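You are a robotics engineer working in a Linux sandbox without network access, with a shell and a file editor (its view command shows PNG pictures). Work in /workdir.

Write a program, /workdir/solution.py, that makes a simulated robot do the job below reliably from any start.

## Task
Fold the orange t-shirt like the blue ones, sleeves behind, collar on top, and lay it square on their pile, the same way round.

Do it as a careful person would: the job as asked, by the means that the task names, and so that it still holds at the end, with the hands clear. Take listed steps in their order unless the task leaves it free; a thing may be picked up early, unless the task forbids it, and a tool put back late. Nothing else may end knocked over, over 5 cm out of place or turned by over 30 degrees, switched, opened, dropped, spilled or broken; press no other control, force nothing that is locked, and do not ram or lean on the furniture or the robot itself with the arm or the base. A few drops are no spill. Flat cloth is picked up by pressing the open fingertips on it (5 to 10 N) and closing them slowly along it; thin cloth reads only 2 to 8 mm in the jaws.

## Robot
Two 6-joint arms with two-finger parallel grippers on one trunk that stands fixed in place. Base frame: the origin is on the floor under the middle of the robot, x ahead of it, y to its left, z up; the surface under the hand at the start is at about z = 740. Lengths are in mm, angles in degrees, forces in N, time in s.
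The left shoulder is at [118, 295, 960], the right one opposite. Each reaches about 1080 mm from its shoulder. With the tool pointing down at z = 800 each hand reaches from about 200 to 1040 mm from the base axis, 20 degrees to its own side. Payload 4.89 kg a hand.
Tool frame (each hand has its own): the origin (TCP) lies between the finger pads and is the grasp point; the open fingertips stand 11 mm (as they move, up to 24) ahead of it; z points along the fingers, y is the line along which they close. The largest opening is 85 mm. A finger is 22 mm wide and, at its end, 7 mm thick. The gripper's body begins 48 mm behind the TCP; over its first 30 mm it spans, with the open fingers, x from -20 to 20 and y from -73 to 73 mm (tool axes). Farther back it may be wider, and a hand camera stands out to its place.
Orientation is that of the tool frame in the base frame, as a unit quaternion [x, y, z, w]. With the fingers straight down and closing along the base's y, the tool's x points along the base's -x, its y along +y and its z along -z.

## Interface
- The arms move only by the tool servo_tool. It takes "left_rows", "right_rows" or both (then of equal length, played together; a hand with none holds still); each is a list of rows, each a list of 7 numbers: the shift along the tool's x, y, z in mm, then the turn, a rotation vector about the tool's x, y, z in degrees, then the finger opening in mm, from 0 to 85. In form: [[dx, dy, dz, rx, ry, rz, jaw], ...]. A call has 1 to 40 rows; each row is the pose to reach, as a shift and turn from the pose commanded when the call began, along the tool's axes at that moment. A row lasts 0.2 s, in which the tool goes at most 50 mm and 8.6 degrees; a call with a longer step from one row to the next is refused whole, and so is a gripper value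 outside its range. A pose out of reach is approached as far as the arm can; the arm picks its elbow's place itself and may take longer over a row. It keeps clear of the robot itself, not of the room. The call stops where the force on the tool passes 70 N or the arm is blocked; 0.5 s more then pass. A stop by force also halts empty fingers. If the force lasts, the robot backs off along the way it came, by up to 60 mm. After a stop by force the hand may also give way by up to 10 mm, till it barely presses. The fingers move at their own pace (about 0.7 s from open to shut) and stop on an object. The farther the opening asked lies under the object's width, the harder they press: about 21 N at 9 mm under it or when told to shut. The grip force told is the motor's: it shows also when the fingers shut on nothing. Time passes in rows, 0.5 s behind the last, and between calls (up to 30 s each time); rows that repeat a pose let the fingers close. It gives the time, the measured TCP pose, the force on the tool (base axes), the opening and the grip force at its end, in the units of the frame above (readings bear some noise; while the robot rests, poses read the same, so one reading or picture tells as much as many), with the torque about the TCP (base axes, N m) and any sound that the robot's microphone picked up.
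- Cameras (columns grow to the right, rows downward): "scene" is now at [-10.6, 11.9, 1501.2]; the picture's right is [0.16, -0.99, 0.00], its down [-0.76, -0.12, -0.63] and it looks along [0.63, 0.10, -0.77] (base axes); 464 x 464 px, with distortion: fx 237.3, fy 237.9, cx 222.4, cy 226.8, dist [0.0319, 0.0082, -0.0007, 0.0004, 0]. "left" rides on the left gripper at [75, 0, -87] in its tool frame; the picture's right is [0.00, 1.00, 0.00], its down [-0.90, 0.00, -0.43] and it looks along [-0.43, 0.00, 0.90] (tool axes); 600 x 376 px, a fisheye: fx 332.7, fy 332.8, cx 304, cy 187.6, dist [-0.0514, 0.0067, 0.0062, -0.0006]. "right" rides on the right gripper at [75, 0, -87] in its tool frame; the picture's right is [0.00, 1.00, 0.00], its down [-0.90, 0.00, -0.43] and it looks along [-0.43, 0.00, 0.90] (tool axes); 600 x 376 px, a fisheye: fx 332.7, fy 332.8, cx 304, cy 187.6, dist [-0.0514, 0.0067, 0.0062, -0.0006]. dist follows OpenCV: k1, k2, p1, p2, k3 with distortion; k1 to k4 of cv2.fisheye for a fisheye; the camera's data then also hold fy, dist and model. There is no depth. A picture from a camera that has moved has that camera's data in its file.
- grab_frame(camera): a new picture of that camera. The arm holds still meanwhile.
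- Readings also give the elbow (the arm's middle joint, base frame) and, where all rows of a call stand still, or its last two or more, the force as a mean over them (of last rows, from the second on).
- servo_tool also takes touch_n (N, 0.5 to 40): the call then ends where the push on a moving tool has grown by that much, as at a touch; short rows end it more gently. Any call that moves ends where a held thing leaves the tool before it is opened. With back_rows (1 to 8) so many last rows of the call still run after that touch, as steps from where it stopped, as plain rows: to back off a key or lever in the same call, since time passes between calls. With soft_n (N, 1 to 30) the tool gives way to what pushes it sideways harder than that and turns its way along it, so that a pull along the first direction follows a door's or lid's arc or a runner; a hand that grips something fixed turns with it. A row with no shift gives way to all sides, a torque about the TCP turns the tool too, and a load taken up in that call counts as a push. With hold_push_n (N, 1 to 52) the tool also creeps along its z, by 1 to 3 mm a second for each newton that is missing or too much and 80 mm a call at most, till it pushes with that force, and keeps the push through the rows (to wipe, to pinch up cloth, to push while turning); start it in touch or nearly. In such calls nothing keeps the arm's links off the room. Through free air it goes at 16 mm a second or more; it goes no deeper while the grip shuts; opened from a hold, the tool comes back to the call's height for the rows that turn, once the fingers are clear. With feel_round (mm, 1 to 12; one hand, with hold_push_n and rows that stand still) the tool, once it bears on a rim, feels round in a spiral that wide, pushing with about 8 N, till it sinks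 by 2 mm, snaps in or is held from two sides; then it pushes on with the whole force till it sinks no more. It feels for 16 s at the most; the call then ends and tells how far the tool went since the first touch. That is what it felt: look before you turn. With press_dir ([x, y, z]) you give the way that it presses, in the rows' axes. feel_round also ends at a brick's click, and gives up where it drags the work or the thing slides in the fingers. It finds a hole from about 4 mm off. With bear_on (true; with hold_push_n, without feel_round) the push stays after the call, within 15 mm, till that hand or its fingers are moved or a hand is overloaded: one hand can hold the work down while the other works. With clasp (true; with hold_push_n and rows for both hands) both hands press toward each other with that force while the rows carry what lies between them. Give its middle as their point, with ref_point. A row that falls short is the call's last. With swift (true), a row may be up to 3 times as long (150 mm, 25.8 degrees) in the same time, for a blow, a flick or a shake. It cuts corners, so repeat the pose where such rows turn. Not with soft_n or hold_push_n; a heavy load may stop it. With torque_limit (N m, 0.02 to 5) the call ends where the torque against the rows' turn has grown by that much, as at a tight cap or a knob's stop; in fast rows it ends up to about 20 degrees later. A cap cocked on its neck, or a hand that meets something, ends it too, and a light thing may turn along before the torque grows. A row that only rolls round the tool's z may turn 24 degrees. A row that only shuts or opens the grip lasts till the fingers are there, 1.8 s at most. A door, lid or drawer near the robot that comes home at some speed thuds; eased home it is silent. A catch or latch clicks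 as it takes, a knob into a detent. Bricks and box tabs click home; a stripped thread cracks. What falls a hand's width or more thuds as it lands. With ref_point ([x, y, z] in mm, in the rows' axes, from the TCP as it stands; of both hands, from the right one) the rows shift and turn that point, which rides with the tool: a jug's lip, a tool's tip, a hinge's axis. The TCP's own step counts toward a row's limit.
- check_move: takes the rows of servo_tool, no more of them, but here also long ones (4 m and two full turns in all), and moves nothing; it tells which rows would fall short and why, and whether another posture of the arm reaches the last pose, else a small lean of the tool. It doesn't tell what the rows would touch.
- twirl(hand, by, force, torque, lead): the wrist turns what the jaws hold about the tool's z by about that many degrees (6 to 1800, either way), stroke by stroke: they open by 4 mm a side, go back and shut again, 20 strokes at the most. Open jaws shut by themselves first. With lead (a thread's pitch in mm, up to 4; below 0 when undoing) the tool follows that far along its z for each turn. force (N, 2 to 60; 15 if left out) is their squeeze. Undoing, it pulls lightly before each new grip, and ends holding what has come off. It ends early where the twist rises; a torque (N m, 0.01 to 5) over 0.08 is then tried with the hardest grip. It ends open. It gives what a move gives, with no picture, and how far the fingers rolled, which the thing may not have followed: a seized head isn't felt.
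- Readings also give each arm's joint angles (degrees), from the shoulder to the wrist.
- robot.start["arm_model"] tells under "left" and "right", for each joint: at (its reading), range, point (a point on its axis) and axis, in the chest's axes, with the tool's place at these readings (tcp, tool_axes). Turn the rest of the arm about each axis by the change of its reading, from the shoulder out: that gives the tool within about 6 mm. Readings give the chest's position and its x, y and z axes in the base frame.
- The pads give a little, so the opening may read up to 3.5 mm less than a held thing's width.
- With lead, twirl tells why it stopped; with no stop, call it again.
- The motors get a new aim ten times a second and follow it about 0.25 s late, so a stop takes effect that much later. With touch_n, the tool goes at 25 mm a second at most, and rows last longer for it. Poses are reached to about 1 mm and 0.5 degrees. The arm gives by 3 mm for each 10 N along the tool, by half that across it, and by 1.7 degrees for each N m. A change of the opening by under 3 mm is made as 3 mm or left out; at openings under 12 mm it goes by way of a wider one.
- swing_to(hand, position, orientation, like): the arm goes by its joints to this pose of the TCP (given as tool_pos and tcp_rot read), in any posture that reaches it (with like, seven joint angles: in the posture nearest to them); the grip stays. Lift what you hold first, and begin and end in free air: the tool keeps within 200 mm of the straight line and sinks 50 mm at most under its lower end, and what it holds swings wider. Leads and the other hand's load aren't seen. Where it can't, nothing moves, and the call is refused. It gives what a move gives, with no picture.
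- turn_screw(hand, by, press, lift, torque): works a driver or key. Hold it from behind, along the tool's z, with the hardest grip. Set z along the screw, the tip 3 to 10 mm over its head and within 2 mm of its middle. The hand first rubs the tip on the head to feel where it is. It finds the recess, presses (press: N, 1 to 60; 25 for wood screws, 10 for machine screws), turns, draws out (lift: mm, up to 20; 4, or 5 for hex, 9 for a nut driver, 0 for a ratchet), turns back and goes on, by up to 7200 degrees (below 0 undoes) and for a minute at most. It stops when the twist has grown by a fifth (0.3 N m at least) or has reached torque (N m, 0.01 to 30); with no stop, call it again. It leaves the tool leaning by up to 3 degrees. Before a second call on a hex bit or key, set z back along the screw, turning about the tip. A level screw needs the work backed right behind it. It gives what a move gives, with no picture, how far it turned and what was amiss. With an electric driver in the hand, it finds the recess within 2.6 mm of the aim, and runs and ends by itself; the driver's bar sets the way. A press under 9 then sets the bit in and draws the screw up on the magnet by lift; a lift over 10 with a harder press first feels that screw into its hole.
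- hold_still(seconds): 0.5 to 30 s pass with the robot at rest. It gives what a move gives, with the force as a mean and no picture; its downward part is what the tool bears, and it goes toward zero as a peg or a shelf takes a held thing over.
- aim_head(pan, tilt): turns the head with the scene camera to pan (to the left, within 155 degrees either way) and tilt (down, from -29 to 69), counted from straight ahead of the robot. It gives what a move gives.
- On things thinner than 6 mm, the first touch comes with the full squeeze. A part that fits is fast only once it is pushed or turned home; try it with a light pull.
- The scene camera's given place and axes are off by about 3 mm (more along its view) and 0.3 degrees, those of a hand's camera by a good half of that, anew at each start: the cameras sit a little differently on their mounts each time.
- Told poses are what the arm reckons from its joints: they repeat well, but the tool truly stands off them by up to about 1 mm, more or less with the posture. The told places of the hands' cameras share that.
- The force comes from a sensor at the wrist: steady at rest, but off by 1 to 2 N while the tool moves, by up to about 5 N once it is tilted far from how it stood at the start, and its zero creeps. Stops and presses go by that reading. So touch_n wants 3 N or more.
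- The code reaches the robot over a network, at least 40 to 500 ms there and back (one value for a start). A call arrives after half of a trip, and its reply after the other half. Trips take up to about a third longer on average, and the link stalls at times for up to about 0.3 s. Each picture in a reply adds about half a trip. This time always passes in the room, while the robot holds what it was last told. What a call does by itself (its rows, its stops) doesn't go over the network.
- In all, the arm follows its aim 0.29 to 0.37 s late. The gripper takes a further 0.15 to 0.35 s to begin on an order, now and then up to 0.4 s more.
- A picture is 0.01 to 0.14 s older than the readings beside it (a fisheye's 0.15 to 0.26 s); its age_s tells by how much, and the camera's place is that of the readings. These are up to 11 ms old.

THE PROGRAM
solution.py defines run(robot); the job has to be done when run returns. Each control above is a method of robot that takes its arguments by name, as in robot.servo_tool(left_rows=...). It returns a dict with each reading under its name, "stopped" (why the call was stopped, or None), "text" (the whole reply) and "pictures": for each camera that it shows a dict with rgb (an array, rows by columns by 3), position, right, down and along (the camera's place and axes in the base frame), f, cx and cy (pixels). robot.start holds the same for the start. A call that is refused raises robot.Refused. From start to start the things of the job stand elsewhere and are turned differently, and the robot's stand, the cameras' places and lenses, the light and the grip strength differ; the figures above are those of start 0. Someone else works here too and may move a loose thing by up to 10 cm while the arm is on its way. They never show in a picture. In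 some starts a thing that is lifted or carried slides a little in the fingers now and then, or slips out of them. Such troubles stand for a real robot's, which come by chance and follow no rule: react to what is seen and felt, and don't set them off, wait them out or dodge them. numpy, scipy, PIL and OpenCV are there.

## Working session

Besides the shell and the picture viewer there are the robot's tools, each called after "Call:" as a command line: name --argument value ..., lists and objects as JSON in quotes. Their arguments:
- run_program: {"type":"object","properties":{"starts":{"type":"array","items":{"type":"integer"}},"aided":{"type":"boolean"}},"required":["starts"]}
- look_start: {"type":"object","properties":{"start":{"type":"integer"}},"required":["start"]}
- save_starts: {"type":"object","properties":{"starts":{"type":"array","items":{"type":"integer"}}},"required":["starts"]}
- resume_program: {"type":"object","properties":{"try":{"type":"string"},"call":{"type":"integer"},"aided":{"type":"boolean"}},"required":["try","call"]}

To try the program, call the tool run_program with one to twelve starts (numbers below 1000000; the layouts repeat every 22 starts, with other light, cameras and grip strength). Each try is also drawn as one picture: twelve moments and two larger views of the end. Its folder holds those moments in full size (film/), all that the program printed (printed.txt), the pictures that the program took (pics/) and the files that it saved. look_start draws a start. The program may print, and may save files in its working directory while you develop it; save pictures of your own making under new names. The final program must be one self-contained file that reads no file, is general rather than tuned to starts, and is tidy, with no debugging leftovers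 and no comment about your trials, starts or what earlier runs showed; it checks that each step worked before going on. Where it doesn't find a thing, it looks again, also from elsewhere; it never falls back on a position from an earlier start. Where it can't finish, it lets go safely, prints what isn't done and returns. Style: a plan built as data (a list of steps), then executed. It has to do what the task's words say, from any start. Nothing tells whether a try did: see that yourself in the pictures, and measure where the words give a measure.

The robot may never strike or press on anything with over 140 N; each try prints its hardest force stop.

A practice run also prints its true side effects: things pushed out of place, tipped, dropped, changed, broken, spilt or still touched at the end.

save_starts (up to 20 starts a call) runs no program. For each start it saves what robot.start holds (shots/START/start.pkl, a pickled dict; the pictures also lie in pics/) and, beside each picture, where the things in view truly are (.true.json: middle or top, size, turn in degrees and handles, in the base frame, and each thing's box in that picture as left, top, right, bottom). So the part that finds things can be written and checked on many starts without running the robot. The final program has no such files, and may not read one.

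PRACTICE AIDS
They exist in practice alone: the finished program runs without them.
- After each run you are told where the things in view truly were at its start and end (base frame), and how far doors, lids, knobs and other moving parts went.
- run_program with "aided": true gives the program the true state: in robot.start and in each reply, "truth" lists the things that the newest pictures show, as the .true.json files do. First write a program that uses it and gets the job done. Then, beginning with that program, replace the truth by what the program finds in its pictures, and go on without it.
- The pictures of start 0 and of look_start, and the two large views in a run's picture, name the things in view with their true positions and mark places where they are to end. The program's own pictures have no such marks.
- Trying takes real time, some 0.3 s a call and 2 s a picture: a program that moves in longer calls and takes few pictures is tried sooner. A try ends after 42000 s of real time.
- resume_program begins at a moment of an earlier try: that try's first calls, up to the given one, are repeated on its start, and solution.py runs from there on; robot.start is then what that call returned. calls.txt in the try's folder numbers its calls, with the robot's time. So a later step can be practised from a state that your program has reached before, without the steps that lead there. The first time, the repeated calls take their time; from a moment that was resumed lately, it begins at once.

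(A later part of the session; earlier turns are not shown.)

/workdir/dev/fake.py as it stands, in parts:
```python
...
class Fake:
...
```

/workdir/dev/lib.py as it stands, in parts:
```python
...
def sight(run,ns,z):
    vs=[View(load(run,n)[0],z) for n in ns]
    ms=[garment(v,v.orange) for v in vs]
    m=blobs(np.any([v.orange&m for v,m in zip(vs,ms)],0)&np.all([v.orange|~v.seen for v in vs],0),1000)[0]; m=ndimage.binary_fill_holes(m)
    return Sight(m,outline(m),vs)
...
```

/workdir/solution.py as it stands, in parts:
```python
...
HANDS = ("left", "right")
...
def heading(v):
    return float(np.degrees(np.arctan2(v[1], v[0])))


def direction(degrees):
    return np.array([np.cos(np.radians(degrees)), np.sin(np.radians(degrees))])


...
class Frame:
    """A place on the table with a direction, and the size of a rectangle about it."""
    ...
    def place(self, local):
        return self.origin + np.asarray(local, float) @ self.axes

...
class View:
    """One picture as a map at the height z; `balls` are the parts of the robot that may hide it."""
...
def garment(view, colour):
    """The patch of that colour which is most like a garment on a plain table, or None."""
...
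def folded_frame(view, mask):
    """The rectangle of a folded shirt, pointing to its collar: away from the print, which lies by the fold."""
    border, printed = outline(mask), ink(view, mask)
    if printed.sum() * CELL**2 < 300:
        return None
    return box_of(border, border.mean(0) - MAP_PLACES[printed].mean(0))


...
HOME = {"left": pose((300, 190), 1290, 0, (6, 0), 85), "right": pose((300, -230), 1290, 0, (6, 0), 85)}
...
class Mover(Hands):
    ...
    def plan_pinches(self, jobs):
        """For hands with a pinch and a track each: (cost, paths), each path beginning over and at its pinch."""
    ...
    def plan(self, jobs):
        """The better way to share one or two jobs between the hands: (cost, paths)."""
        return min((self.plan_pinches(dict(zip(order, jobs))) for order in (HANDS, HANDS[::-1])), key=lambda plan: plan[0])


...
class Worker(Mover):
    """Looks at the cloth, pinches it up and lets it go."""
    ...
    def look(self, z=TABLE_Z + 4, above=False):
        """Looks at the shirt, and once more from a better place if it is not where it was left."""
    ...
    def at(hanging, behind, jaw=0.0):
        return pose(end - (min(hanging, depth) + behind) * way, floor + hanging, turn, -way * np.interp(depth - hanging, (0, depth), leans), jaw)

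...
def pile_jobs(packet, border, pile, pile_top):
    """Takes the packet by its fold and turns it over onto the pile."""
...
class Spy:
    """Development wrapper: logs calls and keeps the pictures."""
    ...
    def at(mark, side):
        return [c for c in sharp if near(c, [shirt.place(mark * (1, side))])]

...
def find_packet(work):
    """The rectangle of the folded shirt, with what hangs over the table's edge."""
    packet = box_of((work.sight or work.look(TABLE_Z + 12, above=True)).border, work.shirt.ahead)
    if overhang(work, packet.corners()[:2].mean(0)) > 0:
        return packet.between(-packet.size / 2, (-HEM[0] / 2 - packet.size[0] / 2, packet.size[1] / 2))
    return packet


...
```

```bash
cd /workdir; cat dev/a_base.py dev/d_move.py; ls runs | tail -30
```

```text
from collections import namedtuple
from contextlib import suppress
from functools import partial
from itertools import combinations, product

import cv2
import numpy as np
from scipy import ndimage, optimize
from scipy.spatial import cKDTree
from scipy.spatial.transform import Rotation

HANDS = ("left", "right")
OTHER = {"left": "right", "right": "left"}


class Setback(Exception):
    """A step did not work, but it can be tried again."""


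class Spoilt(Setback):
    """The shirt has lost its shape and has to be opened out anew."""


def unit(v):
    v = np.asarray(v, float)
    return v / (np.linalg.norm(v, axis=-1, keepdims=True) + 1e-9)


def heading(v):
    return float(np.degrees(np.arctan2(v[1], v[0])))


def direction(degrees):
    return np.array([np.cos(np.radians(degrees)), np.sin(np.radians(degrees))])


def left_of(v):
    return np.array([-v[1], v[0]])


def wrap(degrees, period=360.0):
    return (degrees + period / 2) % period - period / 2


# ---------------------------------------------------------------- arms
# A pose is [x, y, z, yaw, lean x, lean y, jaw]. Its place is that of the shut
# fingertips; the lean (degrees) is the way that the fingers point off the vertical.

TIP = 24.0
UPPER_ARM, FOREARM, WRIST_SIDE, WRIST_LINK, HAND_LENGTH = 425.0, 392.0, 134.0, 100.0, 242.0
DECK_FRONT, DECK_Z = 170.0, 798.0
FINGERS_DOWN = Rotation.from_quat([0, 1, 0, 0])


def pose(xy, z, yaw=0.0, lean=(0.0, 0.0), jaw=0.0):
    return np.array([xy[0], xy[1], z, yaw, lean[0], lean[1], jaw], float)


def changed(p, xy=None, z=None, yaw=None, lean=None, jaw=None):
    p = np.array(p, float)
    for where, value in ((slice(0, 2), xy), (2, z), (3, yaw), (slice(4, 6), lean), (6, jaw)):
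        if value is not None:
            p[where] = value
    return p


def raised(p, by):
    return changed(p, z=p[2] + by)


def length_of(paths):
    return max(map(len, paths.values()))


def turn_of(p):
    p = np.asarray(p, float)
    zero = np.zeros_like(p[..., 3])
    lean = Rotation.from_rotvec(np.stack([p[..., 5], -p[..., 4], zero], -1), degrees=True)
    return lean * Rotation.from_rotvec(np.stack([zero, zero, p[..., 3]], -1), degrees=True) * FINGERS_DOWN


def tip_drop(p):
    """How far the lowest edge of the fingertips lies under the pose's place."""
    axes = turn_of(p).as_matrix()
    ahead = np.interp(p[6], [0, 15, 30, 45, 60, 85], [24.2, 24.5, 23.7, 22.0, 18.6, 11.0]) - TIP
    return -ahead * axes[2, 2] + 11 * abs(axes[2, 0]) + (p[6] / 2 + 7) * abs(axes[2, 1])


class Arm:
    """The geometry of one arm, for planning."""

    def __init__(self, start, hand):
        self.side = 1.0 if hand == "left" else -1.0
        self.base = np.array(start["arm_model"][hand]["point"][0]) + start["chest position"]

    def solve(self, poses):
        """Spare reach (mm; under 0 is out of reach) and balls that cover the links, the fingertips last."""
        poses = np.atleast_2d(poses)
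        axes = turn_of(poses).as_matrix()
        tx, ty, tz = axes[:, :, 0], axes[:, :, 1], axes[:, :, 2]
        tcp = poses[:, :3] - TIP * tz
        wrist = tcp - HAND_LENGTH * tz
        d = wrist - self.base
        radius = np.maximum(np.hypot(d[:, 0], d[:, 1]), WRIST_SIDE + 1)
        pan = np.arctan2(d[:, 1], d[:, 0]) + self.side * np.arcsin(WRIST_SIDE / radius)
        out = np.stack([np.cos(pan), np.sin(pan), 0 * pan], -1)
        across = np.stack([-np.sin(pan), np.cos(pan), 0 * pan], -1)
        link = np.cross(tz, across)
        bend = np.linalg.norm(link, axis=1)
        link /= bend[:, None] + 1e-9
        knuckle = wrist - WRIST_LINK * link
        u, v = ((knuckle - self.base) * out).sum(1), knuckle[:, 2] - self.base[2]
        span = np.hypot(u, v)
        roll = np.degrees(np.arctan2((np.cross(link, tx) * tz).sum(1), -(link * tx).sum(1)))
        rough = poses[:, 3] - np.degrees(pan)
        roll = rough + wrap(roll - rough)
        spare = np.min([UPPER_ARM + FOREARM - 8 - span, span - 150, u - 60, (168 - abs(roll)) * 5, (bend - 0.4) * 500], 0)
        rise = np.arctan2(v, u) + np.arccos(np.clip((span**2 + UPPER_ARM**2 - FOREARM**2) / (2 * span * UPPER_ARM), -1, 1))
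        elbow = self.base + UPPER_ARM * (out * np.cos(rise)[:, None] + np.outer(np.sin(rise), [0, 0, 1]))
        inward, spread = -self.side * across, poses[:, 6:] / 2 + 4
        chains = [(self.base + 138 * inward, elbow + 138 * inward, 6, 66),
                  (elbow, knuckle - 127 * inward, 8, 52),
                  (knuckle - 140 * inward, knuckle, 4, 48),
                  (knuckle - 20 * link, wrist, 4, 48),
                  (wrist - 20 * tz, tcp - 105 * tz, 5, 45),
                  (tcp - 87 * tz + 40 * tx, tcp - 87 * tz + 68 * tx, 2, 26),
                  (tcp - 62 * tz - 46 * ty, tcp - 62 * tz + 46 * ty, 4, 24),
                  (tcp - 28 * tz - ty * (spread + 12), tcp - 28 * tz + ty * (spread + 12), 2, 21),
                  (tcp - ty * spread, tcp + ty * spread, 2, 18)]
        centres = np.stack([a + (b - a) * s for a, b, n, _ in chains for s in np.linspace(0, 1, n)], 1)
        radii = np.array([r for _, _, n, r in chains for _ in range(n)], float)
        hand = centres[:, -15:]
        off_arm = np.linalg.norm(hand[:, :, None] - centres[:, None, :4], axis=3).min(2) - radii[0] - 18
        off_deck = np.hypot(np.maximum(hand[..., 0] - DECK_FRONT, 0), np.maximum(hand[..., 2] - DECK_Z, 0))
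        return np.minimum(spare, 2 * (np.minimum(off_arm, off_deck) - radii[-15:]).min(1)), centres, radii

    def outward(self, poses):
        return unit(np.asarray(poses)[..., :2] - self.base[:2])

    def facing(self, poses):
        """About the heading of the arm at these poses."""
        x, y = (poses[:, :2] - self.base[:2]).T
        return np.degrees(np.arctan2(y, x) + self.side * np.arcsin(WRIST_SIDE / np.maximum(np.hypot(x, y), 200)))


class Hands:
    """Moves the hands through poses given in the base frame."""

    def __init__(self, robot):
        self.robot, self.reading = robot, robot.start
        self.arm = {h: Arm(robot.start, h) for h in HANDS}
        self.at, self.aim = {}, {}
        for h in HANDS:
            self.take_reading(h, 0.0, 0.0 if self.reading[h + "_gripper_force"] > 3 else min(self.width(h), 85.0))

    def measured(self, hand):
        return np.array(self.reading[hand + "_tool_pos"], float), Rotation.from_quat(self.reading[hand + "_tcp_rot"])

    def width(self, hand):
        return self.reading[hand + "_width"]

    def has_cloth(self, hand):
        return self.width(hand) > 0.8

    def force(self, hand):
        return np.array(self.reading[hand + "_wrist_force"], float)

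    def take_reading(self, hand, near_yaw, jaw):
        tcp, turn = self.aim[hand] = self.measured(hand)
        z = turn.apply([0, 0, 1])
        p = pose(tcp + TIP * z, tcp[2] + TIP * z[2], 0, unit(z[:2]) * np.degrees(np.arccos(min(-z[2], 1))), jaw)
        yaw = -(turn_of(p).inv() * turn).as_rotvec(degrees=True)[2]
        self.at[hand] = changed(p, yaw=near_yaw + wrap(yaw - near_yaw))

    def rows_through(self, paths, pace):
        """The paths cut into rows of at most `pace` mm, the hands keeping step."""
        rows = {h: [self.at[h]] for h in paths}
        turn_step = 22.0 if np.max(pace) > 45 else 7.5
        for i, step in enumerate(np.broadcast_to(pace, length_of(paths))):
            legs = {h: (rows[h][-1], path[min(i, len(path) - 1)]) for h, path in paths.items()}
            n = max(max(np.linalg.norm((b - a)[:3]) / step, np.linalg.norm((b - a)[3:6]) / turn_step) for a, b in legs.values())
            n = max(1, int(np.ceil(n - 1e-6)))
            while any(np.degrees((t[:-1].inv() * t[1:]).magnitude().max()) > 1.1 * turn_step
                      for t in (turn_of(np.linspace(a, b, n + 1)) for a, b in legs.values())):
                n += 1
            for h, (a, b) in legs.items():
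                rows[h] += list(np.linspace(a, b, n + 1)[1:])
        return {h: np.array(r[1:]) for h, r in rows.items()}

    def follow(self, paths, pace=45.0, **options):
        """Plays the paths, going on after a harmless halt; returns why the robot stopped short, or None."""
        rows = self.rows_through(paths, pace)
        if np.max(pace) > 45:
            options["swift"] = True
        while True:
            batch = {h: r[:40] for h, r in rows.items()}
            self.reading = self.robot.servo_tool(**{h + "_rows": self.as_steps(h, r) for h, r in batch.items()}, **options)
            stopped, errors = self.reading["stopped"], np.max([self.errors(h, r) for h, r in batch.items()], 0)
            halted = stopped or errors[-1] > 15
            last = np.argmin(errors) if halted else len(errors) - 1
            for h, r in batch.items():
                if halted:
                    self.take_reading(h, r[last, 3], r[last, 6])
                else:
                    self.settle(h, r[last])
            harmless = not stopped or "left the tool" in stopped and all(map(self.has_cloth, paths))
            if not harmless or errors[last] > 25:
                return stopped or "a hand fell short of its pose"
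            if last + 1 == length_of(rows):
                return None
            rows = self.rows_through({h: r[last + 1:] for h, r in rows.items()}, np.max(pace))

    def as_steps(self, hand, rows):
        """Poses as shifts and turns from the commanded pose, along the tool's axes."""
        turns, back = turn_of(rows), self.aim[hand][1].inv()
        shifts = back.apply(rows[:, :3] - TIP * turns.apply([0, 0, 1]) - self.aim[hand][0])
        return np.column_stack([shifts, (back * turns).as_rotvec(degrees=True), np.clip(rows[:, 6], 0, 85)]).round(3).tolist()

    def errors(self, hand, rows):
        """How far the hand is from each of these poses, less what the arm gives under its load."""
        tcp, turn = self.measured(hand)
        return (np.linalg.norm(rows[:, :3] - tcp - TIP * turn.apply([0, 0, 1]), axis=1) - 0.6 * np.linalg.norm(self.force(hand))
                + np.degrees((turn_of(rows).inv() * turn).magnitude()) + 0.02 * abs(rows[:, 6] - self.width(hand)))

    def settle(self, hand, row):
        """Keeps track of the commanded pose, from which the next rows count."""
        (tcp, turn), wanted_turn = self.measured(hand), turn_of(row)
        wanted = row[:3] - TIP * wanted_turn.apply([0, 0, 1])
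        trust = 0.6 if np.linalg.norm(self.force(hand)) < 2.5 else 0.0
        slip = Rotation.from_rotvec(trust * (wanted_turn.inv() * turn).as_rotvec())
        self.at[hand], self.aim[hand] = row.copy(), (wanted + trust * (tcp - wanted), wanted_turn * slip)


# ---------------------------------------------------------------- moving safely

TABLE_Z = 740.0
END_ROOM, SHELF_DEPTH, SHELF_Z = 130.0, 230.0, 1380.0
FAST, HOVER = 110.0, 110.0
HOME = {"left": pose((300, 190), 1290, 0, (6, 0), 85), "right": pose((300, -230), 1290, 0, (6, 0), 85)}
ASIDE = {"left": pose((360, 340), 1140, jaw=85), "right": pose((320, -580), 1140, jaw=85)}

# Where the fingertips meet, the line along which they close, their opening,
# by how many degrees the line may be off, and the height of what the cloth lies on.
Pinch = namedtuple("Pinch", "place line jaw plays z", defaults=((20,), TABLE_Z))


def least_gaps(one, other):
    """Row by row, the least gap between two sets of balls."""
    (a, ra), (b, rb) = one, other
    squares = (a * a).sum(2)[:, :, None] + (b * b).sum(2)[:, None] - 2 * a @ b.transpose(0, 2, 1)
    return (np.sqrt(np.maximum(squares, 0)) - ra[:, None] - rb).min((1, 2)) - 10


def leaving(p, jaw):
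    """The poses by which a hand lets go and draws back."""
    opened = changed(p, jaw=jaw)
    back = opened.copy()
    back[:3] -= 45 * turn_of(p).apply([0, 0, 1])
    return [opened, back, raised(back, 80)]


def bridged(tracks, after):
    """Two tracks with poses put in after that index, so that the hands turn about each other without closing in."""
    a, b = (np.array([t[i] for t in tracks]) for i in (after, after + 1))
    spans = a[0, :2] - a[1, :2], b[0, :2] - b[1, :2]
    turn, between = wrap(heading(spans[1]) - heading(spans[0])), []
    for s in (1 / 3, 2 / 3):
        pair = a + s * (b - a)
        half = np.interp(s, (0, 1), np.linalg.norm(spans, axis=1)) / 2 * direction(heading(spans[0]) + s * turn)
        pair[:, :2] = pair[:, :2].mean(0) + [half, -half]
        between.append(pair)
    return [list(t[:after + 1]) + [pair[i] for pair in between] + list(t[after + 1:]) for i, t in enumerate(tracks)]


class Mover(Hands):
    """Makes only such moves as keep the arms within reach and clear of each other and the room."""

    def __init__(self, robot):
        super().__init__(robot)
        self.table = self.pile = None
        self.pile_top = TABLE_Z

    def balls(self):
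        solved = [self.arm[h].solve(self.at[h]) for h in HANDS]
        return np.vstack([s[1][0] for s in solved]), np.concatenate([s[2] for s in solved])

    def room_for(self, hand, rows, below=True):
        """Row by row, how much one arm has to spare; and its balls."""
        spare, centres, radii = self.arm[hand].solve(rows)
        z, gaps = centres[..., 2], []
        if self.table:
            to_back, to_end = np.moveaxis(self.table.size / 2 - self.table.local(centres), -1, 0)
            gaps += [to_back - radii, np.minimum(to_end, self.table.size[1] - to_end) + END_ROOM - radii,
                     np.maximum(to_back - SHELF_DEPTH, SHELF_Z - z) - radii]
        bulk = np.where(radii > 46, radii + 30, radii)
        if below:
            gaps.append(3 * (z - TABLE_Z - bulk)[:, :-4])
        if below and self.pile:
            gaps.append(3 * (np.maximum(-self.pile.depth(centres), z - self.pile_top + 6) - bulk))
        return np.min([spare] + [g.min(1) for g in gaps], 0), centres, radii

    def leaning(self, hand, poses):
        """The poses, leant outward as little as will bring them within reach and the wrist off the walls."""
        tries, index = np.unique(np.reshape(poses, (-1, 7)), axis=0, return_inverse=True)
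        best, spare = tries.copy(), self.room_for(hand, tries, False)[0]
        for _ in range(28):
            short = np.nonzero((spare < 15) & (spare > -400) & (np.linalg.norm(tries[:, 4:6], axis=1) < 85))[0]
            if len(short) == 0:
                break
            tries[short, 4:6] += 4 * self.arm[hand].outward(tries[short])
            now = self.room_for(hand, tries[short], False)[0]
            better = now > spare[short]
            best[short[better]], spare[short[better]] = tries[short[better]], now[better]
        return best[index.ravel()].reshape(np.shape(poses))

    def margin(self, paths):
        """The least room along the paths; where the arms stand tight already, only getting tighter counts."""
        rows = self.rows_through(paths, 40.0)
        left, right = (self.room_for(h, np.vstack([self.at[h], rows.get(h, [self.at[h]] * length_of(rows))])) for h in HANDS)
        return min(m[1:].min() - min(m[0] - 3, 0) for m in (left[0], right[0], least_gaps(left[1:], right[1:])))

    def go(self, paths, pace=45.0):
        if self.margin(paths) < 0:
            raise Setback("there is no room for a move")
        why = self.follow(paths, pace)
        if why:
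            raise Setback(f"a move stopped short: {why}")

    def travel(self, goals):
        """Brings empty hands to their goals by the shortest of a few routes that is clear."""
        def routes(h):
            here, goal = self.at[h], goals[h]
            high, home = max(here[2], goal[2], TABLE_Z + 250), ASIDE[h]
            thirds = np.linspace(here, goal, 4)[1:3]
            return [self.leaning(h, r + [goal]) for r in (
                list(thirds), [(here + goal) / 2, goal], [here, (here + goal) / 2], [goal, goal], [here, here],
                [changed(here, z=high), changed(goal, z=high)], [changed(p, xy=p[:2] + 90 * self.arm[h].outward(p)) for p in thirds],
                [(2 * here + home) / 3, (2 * goal + home) / 3], [home, home])]

        options = [dict(zip(goals, choice)) for choice in product(*map(routes, goals))]
        options.sort(key=lambda paths: length_of(self.rows_through(paths, FAST)))
        options.insert(0, {h: [goal] for h, goal in goals.items()})
        for paths in options:
            if self.margin(paths) >= 0:
                return self.go(paths, FAST)
        raise Setback("there is no clear way for the hands")

    def choose(self, options):
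        """Of each hand's (cost, path) options, the cheapest set with room to spare: (cost, paths). An idle hand waits aside."""
        known = {}
        for h in HANDS:
            costs, paths = zip(*options.get(h, [(0.0, [ASIDE[h]])]))
            paths = np.array(paths)
            if h in options:
                leant = self.leaning(h, paths)
                costs, paths = costs + 0.2 * np.linalg.norm(leant - paths, axis=2).max(1), leant
            fine = np.concatenate([paths, (paths[:, 1:] + paths[:, :-1]) / 2], 1)
            room, centres, radii = self.room_for(h, fine.reshape(-1, 7))
            room = room.reshape(len(paths), -1).min(1) if h in options else np.array([np.inf])
            fit = np.nonzero(room > 2)[0]
            known[h] = ((costs + np.maximum(0, 14 - room))[fit], paths[fit], centres.reshape(len(paths), -1, len(radii), 3)[fit], radii)
        (costs_l, paths_l, balls_l, radii_l), (costs_r, paths_r, balls_r, radii_r) = known["left"], known["right"]
        sums, best = costs_l[:, None] + costs_r, (np.inf, None)
        for i, j in (divmod(k, len(costs_r)) for k in np.argsort(sums, axis=None)[:12000]):
            if sums[i, j] >= best[0]:
                break
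            if least_gaps((balls_l[i, ::7], radii_l), (balls_r[j, ::7], radii_r)).min() > 4:
                gap = least_gaps((balls_l[i], radii_l), (balls_r[j], radii_r)).min()
                cost = sums[i, j] + max(0.0, 20 - gap)
                if gap > 4 and cost < best[0]:
                    best = (cost, {h: path for h, path in zip(HANDS, (paths_l[i], paths_r[j])) if h in options})
        return best

    def ways_to_pinch(self, hand, pinch):
        facing = heading(self.arm[hand].outward(pinch.place))
        for skew, flip, lean in product(np.r_[0, pinch.plays, np.negative(pinch.plays)], (-90, 90), (0, 15, -15, 30, -30, 42, -42)):
            line = direction(heading(pinch.line) + skew)
            twist = wrap(heading(line) + flip - facing)
            p = pose(pinch.place + 6 * np.sign(lean) * left_of(line), pinch.z, facing + twist, lean * left_of(line), pinch.jaw)
            yield 0.5 * abs(skew) + 0.012 * lean**2 + 0.1 * abs(lean) + 0.03 * abs(twist), raised(p, tip_drop(p) - 0.5)

    def ways_along(self, hand, start, track, other_track):
        """Ways to follow a track. Its yaws count from the hand's at the start; if it ends open, the hand leaves."""
        arm, path = self.arm[hand], np.array(track)
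        jaw, path[-1, 6] = path[-1, 6], 0.0
        wanted, facing = path[:, 3] + start[3], arm.facing(path)
        path[:, 3] = np.clip(wanted, facing - 160, facing + 160)
        outward = arm.outward(path)
        leans = [(0.0, 0.0), (5.0, 20 * outward), (12.0, 38 * outward)]
        if other_track is not None:
            inward = unit(np.array(other_track)[:, :2] - path[:, :2])
            leans += [(2.0, 15 * inward), (6.0, 30 * inward), (9.0, 20 * (inward + outward)), (18.0, 45 * inward)]
        for (cost, lean), share in product(leans, (1.0, 0.5, 0.0) if path[:, 4:6].any() else (1.0,)):
            leant = path.copy()
            leant[:, 4:6] = share * leant[:, 4:6] + lean
            leant[0, 4:6] = 0.3 * leant[0, 4:6] + 0.7 * start[4:6]
            yield (cost + 0.3 * abs(wanted - path[:, 3]).max() + 24 * (1 - share),
                   np.vstack([leant] + (leaving(leant[-1], jaw) if jaw else [])))

    def plan_pinches(self, jobs):
        """For hands with a pinch and a track each: (cost, paths), each path beginning over and at its pinch."""
        options = {}
        for h, (pinch, track) in jobs.items():
            other_track = jobs[OTHER[h]][1] if OTHER[h] in jobs else None
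            starts = [(0.0, self.at[h])] if pinch is None else list(self.ways_to_pinch(h, pinch))
            room = self.room_for(h, np.array([p for _, p in starts]))[0]
            options[h] = [(cost + more, np.vstack([raised(p, HOVER if pinch else 0), p, path]))
                          for (cost, p), spare in zip(starts, room) if spare >= 15 or pinch is None
                          for more, path in self.ways_along(h, p, track, other_track)]
            if not options[h]:
                return np.inf, None
        return self.choose(options)

    def plan(self, jobs):
        """The better way to share one or two jobs between the hands: (cost, paths)."""
        return min((self.plan_pinches(dict(zip(order, jobs))) for order in (HANDS, HANDS[::-1])), key=lambda plan: plan[0])


014_start50
014_start51
014_start52
014_start54
014_start58
014_start63
015_start102
015_start120
015_start53
015_start55
015_start56
015_start57
015_start61
015_start62
015_start64
015_start76
015_start80
015_start98
016_start10
016_start14
016_start15
016_start16
016_start18
016_start20
016_start21
016_start24
016_start3
016_start32
016_start36
016_start8
```

```bash
cd /workdir; for s in 10 32; do echo == $s; grep -v truth runs/016_start$s/log.txt | grep -v '^#' | cut -c1-220 | tail -42; done
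```

```text
== 10
   shoulder 8.0 0.0 [118.  16.   9.   7.]
   SETBACK the collar does not lie open yet
   shoulder 8.0 0.0 [118.  16.   9.   7.]
   shoulder 8.0 0.0 [118.  16.   9.   7.]
   area 88076 False [] 0
   unmoved 0 0
   spread [ 960. -224.] 35
   unmoved 0 0
   gap 530 1.7
   shoulder 2.1 0.0 [ 1.  1.  6. 23.]
   push left [ 413. -304.  737.  -63.   12.  -22.   85.] [ 475. -422.  847.  -63.   12.  -22.   85.]
   back [4. 5.]
   shoulder 2.1 0.0 [ 1.  1.  7. 24.]
   bed [1021. -141.] 35 15.8 inf True
   bed [1061. -180.] 25 15.6 inf True
   bed [1011.  -92.] 45 38.0 inf True
   bed [1065. -118.] 35 17.2 inf True
   bed [1076. -229.] 25 18.8 inf True
   bed [973. -75.] 65 66.5 inf True
   bed [1106. -157.] 25 20.4 inf True
   bed [1025. -145.] 55 38.5 inf True
   bed [1059. -191.] 45 30.8 inf True
   bed [1121. -206.] 25 inf inf True
   bed [1102. -288.] 25 inf inf True
   bed [1078.  -63.] 35 inf inf True
   bed [1022.  -41.] 55 inf inf True
   bed [1129. -112.] 25 inf inf True
   bed [1093. -242.] 45 inf inf True
   bed [1104. -168.] 45 inf inf True
   bed [1069. -122.] 55 inf inf True
   bed [1163. -163.] 25 inf inf True
   bed [1146. -265.] 25 inf inf True
   bed [1071.  -56.] 55 inf inf True
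   bed [1020.   14.] 65 inf inf True
   bed [1123.  -39.] 35 inf inf True
   bed [1127. -123.] 45 inf inf True
   bed [1138. -219.] 45 inf inf True
   bed [1169. -220.] 25 inf inf True
   bed [1135. -339.] 25 inf inf True
   bed [1174.  -89.] 25 inf inf True
   bed [1073.   10.] 55 inf inf True
   SETBACK the hands cannot reach to lay the shirt flat
== 32
   bed [1069. -215.] 25 17.0 295.8 True
   bed [1058. -104.] 35 17.0 212.5 True
   bed [966. -61.] 65 31.1 212.5 True
   bed [1099. -143.] 25 19.4 212.5 True
   bed [1084. -264.] 25 inf 212.5 True
   bed [1114. -192.] 25 23.4 212.4 True
   bed [1052. -177.] 45 25.0 212.4 True
   bed [1018. -131.] 55 27.4 212.4 True
   bed [1071.  -49.] 35 39.8 212.4 True
   bed [1015.  -27.] 55 inf 212.4 True
   bed [1128. -240.] 25 inf 212.4 True
   unmoved 0 0
   unmoved 0 0
   flat [12. 18.  1.  5.] [ 4.  1. 25.  1. 18.  2.  1.  0.]
   cost 17.4 [('l', [26.0, 13.0, 7.0], [45.0, 9.0, 4.0]), ('r', [26.0, 0.0, 0.0], [45.0, -28.0, 28.0])]
   unmoved 0 0
   unmoved 0 0
   side [[95, 100, 103, 105, 101, 94, 82], [-177, -257, -223, -175, -174, -173, -172]]
   cost 156.6 [('r', [45.0, 11.0, 11.0], [45.0, 28.0, -28.0])]
   unmoved 0 0
   side [[98, 104, 105, 106, 101, 91, 80], [-102, -107, -115, -127, -139, -152, -176]]
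   SETBACK something still sticks out at the side
   cost 55.2 [('l', [-5.0, 42.0, -4.0], [-5.0, 28.0, -28.0]), ('r', [45.0, -0.0, -0.0], [45.0, 28.0, -28.0])]
   unmoved 0 0
   unmoved 0 0
   side [[96, 104, 108, 109, 101, 90, 73], [-103, -106, -102, -94, -93, -91, -86]]
   cost 36.1 [('l', [-46.0, -0.0, 0.0], [-46.0, -8.0, -28.0]), ('r', [-26.0, -27.0, 13.0], [-26.0, 12.0, -5.0])]
   unmoved 0 0
   unmoved 0 0
   packet [214. 217.] -1.1
   push right [ 617. -665.  737.  -60.  -13.   22.   85.] [ 551. -553.  847.  -60.  -13.   22.   85.]
   drawn [-45.  78.] [-39.  76.] -1.2 [230. 211.]
   cost 35.2 [('l', [-47.0, 10.0, -11.0], [29.0, 24.0, -53.0], [29.0, 25.0, -49.0]), ('r', [-47.0, -10.0, 11.0], [29.0, -21.0, -23.0], [29.0, -9.0, -45.0])]
   unmoved 0 0
   unmoved 0 0
   follow [ 7. -3.] 5.5
   follow [-5. -3.] 0.8
   END size [ 0. 10.] ends [[-7.0, 1.0], [-7.0, -10.0]] turn -1.1 out 11 fill 0.92 print -23 6
   push left [ 418. -307.  737.  -61.   12.  -22.   85.] [ 480. -420.  847.  -61.   12.  -22.   85.]
   back [6. 7.]
   follow [-5. -3.] 1.0
   END size [-2. 10.] ends [[-7.0, 1.0], [-6.0, -9.0]] turn -1.1 out 11 fill 0.93 print -23 6
```

```bash
cd /workdir; for s in 10 32; do echo == $s; cat runs/016_start$s/printed.txt; grep -v truth runs/016_start$s/log.txt | grep -v '^#' | grep -v unmoved| grep -v '^ *bed' | cut -c1-200 | head -24; done; cat dev/dry.sh dev/fake.py
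```

```text
== 10
Setback (lay the shirt flat, face down): on purpose.
Setback (fold the other side and its sleeve in): something still sticks out at the side.
Setback (lay the shirt square on the pile, collar on top): the hands cannot reach to lay the shirt on the pile.
Setback (open the shirt out): the collar does not lie open yet.
Setback (open the shirt out): the collar does not lie open yet.
Setback (lay the shirt flat, face down): the hands cannot reach to lay the shirt flat.
Not done: lay the shirt flat, face down; fold one side and its sleeve in; fold the other side and its sleeve in; fold the shirt in half; have the pile within reach of both hands; lay the shirt square on the pile, collar on top; leave the pile where it stood
   {'sidejaw': 24, 'halfjaw': 36, 'hlean': 25, 'spoil': 3}
   table [ 881. -385.] [ 732. 1353.] pile [ 530. -531.] -63.5 [229. 210.] 777.0
   shoulder 20.0 0.0 [  9.  23.  99. 183.]
   shoulder 20.0 0.0 [  9.  23.  99. 183.]
   area 31084 False [] 0
   spread [ 941. -243.] 35
   gap 485 2.1
   shoulder 1.5 0.0 [ 1.  3. 22. 11.]
   shoulder 1.5 0.0 [ 1.  3. 22. 11.]
   flat [14. 13.  5.  8.] [1. 1. 1. 7. 1. 3. 5. 6.]
   SETBACK on purpose
   shoulder 0.0 0.0 [ 6. 16. 14. 10.]
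   area 165612 True [[609.0, -198.0], [544.0, -232.0]] 2
   spread [ 941. -243.] 35
   gap 545 1.1
   shoulder 5.0 0.0 [ 9.  4.  1. 11.]
   shoulder 5.0 0.0 [ 9.  4.  1. 11.]
   flat [17. 16. 20.  7.] [2. 0. 2. 9. 3. 4. 8. 6.]
   cost 14.1 [('l', [55.0, 0.0, 0.0], [45.0, 7.0, 10.0]), ('r', [55.0, 0.0, 0.0], [45.0, -28.0, 28.0])]
   side [[137, 257, 215, 174, 173, 172, 171], [-95, -101, -94, -97, -94, -89, -88]]
   cost 170.0 [('r', [45.0, -0.0, -0.0], [45.0, 28.0, -28.0])]
   side [[101, 104, 110, 114, 119, 129, 136], [-104, -103, -97, -97, -93, -88, -85]]
   SETBACK something still sticks out at the side
   cost 17.8 [('r', [46.0, 21.0, 22.0], [46.0, 32.0, -26.0])]
== 32
Setback (open the shirt out): on purpose.
Setback (fold the other side and its sleeve in): something still sticks out at the side.
Setback (lay the shirt square on the pile, collar on top): the hands cannot reach to lay the shirt on the pile.
Setback (open the shirt out): the collar does not lie open yet.
Setback (open the shirt out): the collar does not lie open yet.
Setback (lay the shirt flat, face down): the shirt lies face up.
Setback (fold the other side and its sleeve in): something still sticks out at the side.
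   {'sidejaw': 24, 'halfjaw': 36, 'hlean': 25, 'spoil': 1}
   table [ 874. -391.] [ 760. 1392.] pile [ 534. -530.] -63.4 [230. 210.] 774.0
   shoulder 21.1 0.0 [  8.  23. 103. 185.]
   shoulder 21.1 0.0 [  8.  23. 103. 185.]
   area 30272 False [] 0
   spread [ 932. -230.] 35
   gap 474 1.9
   shoulder 1.4 0.0 [ 1.  1. 28.  9.]
   SETBACK on purpose
   shoulder 1.4 0.0 [ 1.  1. 28.  9.]
   shoulder 1.4 0.0 [ 1.  1. 28.  9.]
   shoulder 1.4 0.0 [ 1.  1. 28.  9.]
   flat [12. 13.  7. 10.] [ 1.  2.  2.  2.  3. 10.  3.  7.]
   cost 13.3 [('l', [57.0, 0.0, 0.0], [45.0, 7.0, 10.0]), ('r', [57.0, 0.0, 0.0], [45.0, -28.0, 28.0])]
   side [[167, 269, 229, 174, 173, 173, 175], [-106, -105, -99, -100, -94, -91, -83]]
   cost 169.1 [('r', [45.0, -0.0, -0.0], [45.0, 28.0, -29.0])]
   side [[100, 103, 106, 108, 116, 120, 149], [-105, -105, -99, -99, -93, -91, -84]]
   SETBACK something still sticks out at the side
   cost 17.0 [('r', [45.0, 21.0, 21.0], [45.0, 28.0, -28.0])]
   side [[100, 103, 106, 109, 114, 113, 92], [-104, -103, -100, -101, -95, -94, -86]]
   cost 46.2 [('l', [-46.0, 10.0, -11.0], [-46.0, 28.0, 6.0]), ('r', [4.0, 30.0, 2.0], [4.0, 18.0, 17.0])]
   packet [246. 213.] -2.9
   push right [ 607. -676.  737.  -64.  -11.   22.   85.] [ 545. -552.  847.  -64.  -11.   22.   85.]
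   drawn [-44.  88.] [-42.  84.] 0.8 [230. 211.]
mkdir -p /tmp/w && cd /tmp/w && rm -f /tmp/w/* && PYTHONPATH=$PYTHONPATH:/workdir:/workdir/dev python3 -B -c "
import solution, fake
solution.run(fake.Fake(${1:-0}))" && grep -v truth log.txt
"""Kinematic stand-in for the robot with a scripted flat cloth: catches crashes and infeasible plans before a real try."""
import pickle, json, numpy as np, cv2
from scipy.spatial.transform import Rotation as R
import solution as S
def rays(p):
    h, w = p['rgb'].shape[:2]; g = np.stack(np.meshgrid(np.arange(w), np.arange(h)), -1).astype('f8').reshape(-1, 1, 2)
    K = np.array([[p['f'], 0, p['cx']], [0, p['fy'], p['cy']], [0, 0, 1.]])
    u = cv2.fisheye.undistortPoints(g, K, np.array(p['dist'])) if p.get('model') == 'fisheye' else cv2.undistortPoints(g, K, np.array(p['dist']))
    return np.dstack([u.reshape(h, w, 2), np.ones((h, w))])
def fill(polys):
    m = np.zeros(S.MAP_SHAPE, 'u1')
    for p in polys: cv2.fillPoly(m, [S.to_cell(p).round().astype('i4')], 1)
    return m > 0
def rigid(a, b, pts, flip=False):
    a, b, z = (np.array(x) @ [1, 1j] for x in (a, b, pts))
    if flip: a, z = a.conj(), z.conj()
    t = (b[1] - b[0]) / (a[1] - a[0]); z = (z - a.mean()) * t / abs(t) + b.mean(); return np.c_[z.real, z.imag]
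def fold(mask, on, d):
    P = S.MAP_PLACES; s = (P - on) @ d
    return (mask | (S.value_at(mask, P - 2 * s[..., None] * d) > .5)) & (s > 0)
class Fake:
    class Refused(Exception): pass
    def __init__(s, n):
        s.start = pickle.load(open(f'/workdir/shots/{n}/start.pkl', 'rb'))
        tr = s.start['truth'] = json.load(open(f'/workdir/shots/{n}/pics/000_scene.true.json'))['things']
        s.r = dict(s.start); s.rays = {k: rays(p) for k, p in s.start['pictures'].items()}; s.pan = 0
        s.table = S.Frame(*pickle.load(open('/workdir/dev/tables.pkl', 'rb'))[n % 22], (750, 1450))
        s.pile = S.Frame(tr[1]['centre'][:2], S.direction(tr[1]['yaw'] + 90), (232, 206))
        c = np.array(tr[0]['centre'][:2]); k = np.array(tr[0]['own_corners'][3][:2]); a = S.heading(k - c)
        s.mask = fill([[c + 130 * S.direction(a)] + [c + 95 * S.direction(a + t) for t in range(20, 341, 20)]])
        s.held = {}; s.stage = 0; s.way = {}; s.poly = None; s.z = 744
    def tip(s, h): return (s.r[h + '_tool_pos'] + R.from_quat(s.r[h + '_tcp_rot']).apply([0, 0, 24]))[:2]
    def released(s):
        a, b = [s.held[h] for h in s.held], [s.tip(h) for h in s.held]; way = s.way[next(iter(s.held))]
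        if len(a) == 1:
            if s.z > 780: s.mask = fill([S.outline(s.mask) + b[0] - a[0]])
            elif s.stage > 1: s.mask = fold(s.mask, (a[0] + b[0]) / 2, S.unit(b[0] - a[0]))
            return
        s.stage += 1
        if s.stage == 1:
            k = [S.CUFF * S.MIRROR + (10, 0), S.HEM + (20, -20)]
            s.poly = min((rigid(k, b, S.WHOLE_SHIRT, f) for f in (0, 1)), key=lambda p: p[0] @ way)
            n = S.left_of(S.unit(b[0] - b[1])); s.mask = fold(fill([s.poly]), b[0], -n * np.sign(n @ way))
        elif s.stage == 2:
            s.poly = min((rigid(a, b, s.poly, f) for f in (0, 1)), key=lambda p: S.resample(p, 5).mean(0) @ way); s.mask = fill([s.poly])
        elif s.mask.sum() * 4 < 62000:
            s.mask = fill([min((rigid(a, b, S.outline(s.mask), f) for f in (0, 1)), key=lambda p: p.mean(0) @ way)]); s.z = 792 if s.pile.depth(S.MAP_PLACES[s.mask].mean(0)) > -80 else 744
        elif np.linalg.norm(np.mean(b, 0) - np.mean(a, 0)) > 50:
            s.mask = fold(s.mask, np.mean(a + b, 0), S.unit(np.mean(b, 0) - np.mean(a, 0)))
    def servo_tool(s, swift=False, **kw):
        if s.stage > 1 and len(s.held) == 2 and len(kw) == 2:
            P = {}
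            for h in s.held:
                a = np.array(kw[h + '_rows']); q = R.from_quat(s.r[h + '_tcp_rot'])
                P[h] = s.r[h + '_tool_pos'] + q.apply(a[:, :3]) + (q * R.from_rotvec(a[:, 3:6], degrees=True)).apply([0, 0, 24])
            k = np.cumprod(abs(P['left'][:, 2] - 754) < 0.6).sum()
            if k > 1 and len(P['left']) > 8:
                s.mask = fill([rigid([s.held[h] for h in P], [P[h][k - 1, :2] for h in P], S.outline(s.mask))]); s.held = {h: P[h][k - 1, :2] for h in P}
        if kw.get('touch_n') == 30:
            h = next(k[:-5] for k in kw if k.endswith('_rows')); d = R.from_quat(s.r[h + '_tcp_rot']).apply(kw[h + '_rows'][-1][:3])[:2]; d -= 40 * S.unit(d)
            s.pile = S.Frame(s.pile.origin + d, s.pile.ahead, s.pile.size)
            if s.z > 780: s.mask = fill([S.outline(s.mask) + d])
        s.r = r = dict(s.r); opened = []
        for h in ('left', 'right'):
            if h + '_rows' in kw:
                a = np.array([[0] * 7] + kw[h + '_rows']); k = 3 if swift else 1
                t = R.from_rotvec(a[:, 3:6], degrees=True)
                assert len(a) <= 41 and np.linalg.norm(np.diff(a[:, :3], axis=0), axis=1).max() <= 50 * k and np.degrees((t[:-1].inv() * t[1:]).magnitude().max()) <= 8.6 * k
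                q = R.from_quat(r[h + '_tcp_rot']); w = q.apply(a[-1, :3] - a[max(0, len(a) - 5), :3])[:2]
                if np.linalg.norm(w) > 10: s.way[h] = S.unit(w)
                r[h + '_tool_pos'] = list(r[h + '_tool_pos'] + q.apply(a[-1, :3])); r[h + '_tcp_rot'] = list((q * t[-1]).as_quat()); r[h + '_width'] = max(a[-1, 6], 3)
                r[h + '_wrist_force'] = [0, 0, 6] if (r[h + '_tool_pos'] + (q * t[-1]).apply([0, 0, 24]))[2] < 765 and a[-1, 6] > 0 else [0, -2 if h == 'left' else 2, 0]
                if a[-1, 6] == 0 and h not in s.held: s.held[h] = s.tip(h)
                if a[-1, 6] > 0 and h in s.held: opened.append(h)
        if opened:
            s.held = dict(sorted(s.held.items())); s.released(); s.held = {h: s.tip(h) for h in s.held if h not in opened}
        if len(s.held) == 1 and s.stage == 0:
            h = next(iter(s.held)); s.mask = fill([S.Frame(s.tip(h), s.way[h]).place([(0, 0), (-250, 80), (-430, 30), (-350, -70)])])
        r['t'] += 0.2 * len(a) + 0.5
        return r
    def grab_frame(s, camera):
        p = dict(s.start['pictures'][camera])
        if camera != 'scene':
            q = R.from_quat(s.r[camera + '_tcp_rot'])
            p.update(position=s.r[camera + '_tool_pos'] + q.apply([75, 0, -87]), right=q.apply([0, 1, 0]), down=q.apply([-.9026, 0, -.4305]), along=q.apply([-.4305, 0, .9026]))
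        else:
            q = R.from_euler('yz', [50, s.pan], degrees=True); p.update(right=q.apply([0, -1, 0]), down=q.apply([0, 0, -1]), along=q.apply([1, 0, 0]))
        d = s.rays[camera] @ np.array([p['right'], p['down'], p['along']]); im = np.full(d.shape, 70, 'u1'); pos = np.array(p['position'])
        at = lambda z: pos[:2] + d[..., :2] * ((z - pos[2]) / np.minimum(d[..., 2:], -1e-3))
        im[s.table.depth(at(740)) > 0] = 190
        for z in (745, 760, 775): im[s.pile.depth(at(z)) > 0] = (35, 65, 140)
        im[s.pile.between((-90, -50), (-30, 50)).depth(at(781)) > 0] = 200
        im[(s.pile.between((-80, -40), (-40, 40)).depth(at(781)) > 0)] = (35, 65, 140)
        im[(S.value_at(s.mask, at(s.z)) > .5) & (s.table.depth(at(s.z)) > -20)] = (200, 80, 20)
        if s.z > 780: im[S.Frame(S.MAP_PLACES[s.mask].mean(0), s.pile.ahead).between((-90, -50), (-30, 50)).depth(at(800)) > 0] = 200
        p['rgb'] = cv2.GaussianBlur(im, (0, 0), 0.8)
        return dict(s.r, pictures={camera: p})
    def aim_head(s, pan, tilt): s.pan = pan; return s.r
    def hold_still(s, seconds): return dict(s.r)
class Replay(Fake):
    """Gives the pictures of a real try, camera by camera in their order."""
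    def __init__(s, run):
        import re
        super().__init__(int(run.split('s')[1]) if int(run.split('s')[1]) < 40 else int(run.split('s')[1]) % 22); s.dir = '/workdir/runs/' + run.replace('s', '_start')
        s.pics = [(int(n), c) for n, c in re.findall(r'#(\d+) pic (\w+)', open(s.dir + '/log.txt').read())]
    def released(s): pass
    def grab_frame(s, camera):
        k = next((i for i, p in enumerate(s.pics[:3]) if p[1] == camera), None)
        if k is None: raise SystemExit('out of pictures')
        n = s.pics.pop(k)[0]; p, t = pickle.load(open(f'{s.dir}/f{n:03d}.pkl', 'rb'))
        return dict(s.r, pictures={camera: p})
```

```bash
cd /workdir; for s in 10 32; do echo == $s; grep -n -B16 -A2 'cannot reach to lay the shirt on' runs/016_start$s/log.txt | cut -c1-200; done; cat /tmp/h.py
```

```text
== 10
244-#140 pic right
245-     truth [[531, -287, 742], [562, -362, 747], [624, -205, 760], [682, -243, 746]] [575.0, -306.0, 742.0] 0.28 783.0
246-   push right [ 603. -676.  737.  -63.  -11.   22.   85.] [ 542. -554.  847.  -63.  -11.   22.   85.]
247-#141 3347s t=327.9 n=3 l[360,340,1164] F[0.5,0.0,-0.2] w85.3 r[607,-685,870] F[0.3,0.5,-0.8] w85.0 
248-#142 3349s t=329.7 n=1 r[607,-686,828] F[-0.1,0.9,-1.0] w85.0 
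249-#143 3413s t=338.7 n=11 r[548,-566,764] F[3.3,-5.5,11.3] w87.1 
250-#144 3415s t=339.8 n=4 r[562,-595,808] F[-0.8,0.8,-1.0] w85.0 stopped in row 3 (right hand): the held thing left the tool; the commanded pose is now the measured one
251-#145 3416s t=340.9 n=2 r[562,-594,869] F[0.0,0.7,-1.4] w85.0 
252-#146 3418s t=343.2 n=3 l[360,339,1164] F[-0.2,0.2,-0.1] w85.3 r[534,-448,1132] F[0.0,-0.5,0.6] w85.0 
253-#148 pic right
254-     truth [[531, -287, 742], [564, -358, 749], [624, -205, 760], [682, -243, 746]] [575.0, -306.0, 742.0] 0.28 783.0
255-   drawn [-43.  87.] [-42.  83.] 0.8 [229. 210.]
256-#149 3422s t=346.7 n=3 l[361,340,1164] F[0.3,0.7,0.1] w85.3 r[690,-234,1133] F[0.4,0.6,0.1] w85.0 
257-#151 pic right
258-     truth [[531, -287, 742], [564, -358, 749], [624, -205, 760], [682, -243, 746]] [575.0, -306.0, 742.0] 0.28 783.0
259-   cost inf None
260:   SETBACK the hands cannot reach to lay the shirt on the pile
261-#152 3429s t=352.6 n=4 l[489,-44,1264] F[0.0,0.9,-1.1] w85.3 r[392,-282,1263] F[-0.6,0.4,-1.5] w85.0 
262-#154 pic left
== 32
168-#104 pic right
169-     truth [[522, -274, 746], [577, -365, 747], [613, -180, 750], [647, -232, 756]] [573.0, -304.0, 742.0] 0.26 788.0
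170-   push right [ 607. -676.  737.  -64.  -11.   22.   85.] [ 545. -552.  847.  -64.  -11.   22.   85.]
171-#105 2865s t=259.7 n=3 l[360,340,1164] F[0.3,-0.2,-0.2] w84.7 r[611,-686,869] F[0.6,0.6,0.8] w85.3 
172-#106 2866s t=260.9 n=1 r[611,-685,829] F[0.2,-0.1,0.6] w85.3 
173-#107 2893s t=270.2 n=11 r[551,-564,764] F[3.1,-6.3,13.1] w87.6 
174-#108 2900s t=271.6 n=4 r[565,-592,817] F[0.1,1.0,-0.5] w85.3 stopped in row 3 (right hand): the held thing left the tool; the commanded pose is now the measured one
175-#109 2901s t=273.0 n=2 r[565,-592,869] F[0.6,0.1,1.0] w85.3 
176-#110 2903s t=274.8 n=3 l[360,340,1164] F[-0.2,-0.3,0.3] w84.7 r[536,-445,1133] F[0.8,1.2,0.1] w85.3 
177-#112 pic right
178-     truth [[522, -274, 746], [577, -365, 747], [613, -180, 750], [647, -232, 756]] [573.0, -304.0, 742.0] 0.26 788.0
179-   drawn [-44.  88.] [-42.  84.] 0.8 [230. 211.]
180-#113 2908s t=279.2 n=3 l[360,340,1164] F[-0.1,-0.6,-0.1] w84.7 r[686,-216,1132] F[1.3,0.9,0.1] w85.3 
181-#115 pic right
182-     truth [[522, -274, 746], [577, -365, 747], [613, -180, 750], [647, -232, 756]] [573.0, -304.0, 742.0] 0.26 788.0
183-   cost inf None
184:   SETBACK the hands cannot reach to lay the shirt on the pile
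185-#116 2915s t=284.9 n=4 l[486,-31,1262] F[0.3,-0.5,-0.9] w84.7 r[390,-266,1263] F[-0.1,0.3,-0.6] w85.3 
186-#118 pic left
import sys,re,pickle,os; sys.path[:0]=['/workdir','/workdir/dev']; os.makedirs('/tmp/hh',exist_ok=True); os.chdir('/tmp/hh')
from solution import *; import solution as S, fake
def load(run,n): return pickle.load(open(f'/workdir/runs/{run.replace("s","_start")}/f{int(n):03d}.pkl','rb'))[0]
class Done(Exception): pass
ims=[]
for run,n,ahead in eval(sys.argv[1]):
    F=fake.Fake(int(run.split('s')[1])%22); w=Worker(Spy(F)); w.table,w.pile,w.pile_top=F.table,F.pile,775
    for h in HANDS: w.at[h]=HOME[h]
    def views(*a): 
        vs=[View(load(run,k),744) for k in (n-1,n)]
        for v in vs: v.seen&=~grown(v.grey<45,10)
        return vs
    w.views_of=views; w.whereabouts=np.zeros(2); s=w.look()
    L=open(f'/workdir/runs/{run.replace("s","_start")}/log.txt').read()
    if ahead is None: w.tried=[np.array(eval(x))[:2] for x in re.findall(r' [lr](\[.*?\])',re.search(rf'#{n-5} .*',L).group(0))]
    elif ahead!='heap': w.shirt=Frame((0,0),direction(ahead))
    def pinch(paths,heaped=False): raise Done(paths)
    w.pinch=pinch; w.spoilt=True
    try: open_out(w)
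    except Done as d: P=d.args[0]
    im=np.clip(np.where(s.views[0].seen[...,None],s.views[0].rgb,s.views[1].rgb),0,255).astype('u1').copy()
    for h,p in P.items():
        q=tuple(map(int,to_cell(p[1]))); cv2.circle(im,q,5,(0,0,255),-1); cv2.putText(im,h[0].upper(),(q[0]+5,q[1]),0,.9,(0,90,0),2)
    ys,xs=np.nonzero(s.mask); im=cv2.getRectSubPix(im,(400,400),((xs.min()+xs.max())//2+.5,(ys.min()+ys.max())//2+.5)); cv2.putText(im,f'{run}:{n}',(4,16),0,.6,(0,0,160),1)
    ims.append(cv2.resize(im,(260,260),interpolation=cv2.INTER_AREA))
cv2.imwrite('/workdir/pics/a.png',np.vstack([np.hstack(ims[i:i+6]) for i in range(0,len(ims),6)])[:,:,::-1])
```

```bash
cd /workdir; cat > /tmp/r.py <<'E'
import sys,re,pickle,os; sys.path[:0]=['/workdir','/workdir/dev']; os.makedirs('/tmp/hh',exist_ok=True); os.chdir('/tmp/hh')
from solution import *; import solution as S, fake
def load(run,n): return pickle.load(open(f'/workdir/runs/{run.replace("s","_start")}/f{int(n):03d}.pkl','rb'))[0]
for run,a,b,top in (('016s10',148,151,777),('016s32',112,115,774)):
    n=int(run.split('s')[1])
    F=fake.Fake(n if os.path.exists(f'/workdir/shots/{n}') else n%22); w=Worker(Spy(F)); w.table,w.pile_top=F.table,top
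    for h in HANDS: w.at[h]=HOME[h]
    v=View(load(run,a),top-10); w.pile=folded_frame(v,garment(v,v.blue))
    w.views_of=lambda *x:[View(load(run,b),752)]; w.whereabouts=np.zeros(2); w.look(); w.shirt=Frame((0,0),direction(45))
    p=find_packet(w); print(run,p.origin.round(),heading(p.ahead),p.size.round(),w.pile.origin.round(),heading(w.pile.ahead))
    P0=w.pile
    for d in (0,5,10,15,20,30,40):
        w.pile=Frame(P0.origin-d*P0.ahead,P0.ahead,P0.size)
        J=pile_jobs(p,w.sight.border,w.pile,top)
        print(d,w.plan(J)[0],[round(w.plan_pinches({h:j})[0],1) for h in HANDS for j in J], max(np.linalg.norm(w.arm['left'].base[:2]-w.pile.place((w.pile.size[0]/2-10,60))),0).round())
E
python3 /tmp/r.py
```

```text
016s10 [ 634. -252.] 37.7185285476418 [253. 220.] [ 488. -448.] -62.534447512461945
0 inf [inf, inf, inf, np.float64(2.1)] 1073.0
5 inf [inf, inf, inf, np.float64(6.3)] 1068.0
10 inf [inf, inf, inf, np.float64(7.4)] 1063.0
15 inf [inf, np.float64(51.7), inf, np.float64(21.2)] 1058.0
20 inf [inf, np.float64(58.1), inf, np.float64(32.8)] 1053.0
30 inf [inf, inf, inf, inf] 1043.0
40 inf [inf, inf, inf, inf] 1033.0
016s32 [ 638. -241.] 41.04355559744431 [247. 201.] [ 493. -446.] -62.71053714029698
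0 inf [inf, inf, inf, np.float64(6.2)] 1074.0
5 inf [inf, np.float64(36.7), inf, np.float64(11.5)] 1069.0
10 inf [inf, np.float64(42.6), inf, np.float64(21.1)] 1064.0
15 inf [inf, np.float64(51.6), inf, np.float64(32.7)] 1059.0
20 inf [inf, inf, inf, inf] 1054.0
30 inf [inf, inf, inf, inf] 1044.0
40 inf [inf, inf, inf, inf] 1034.0
```

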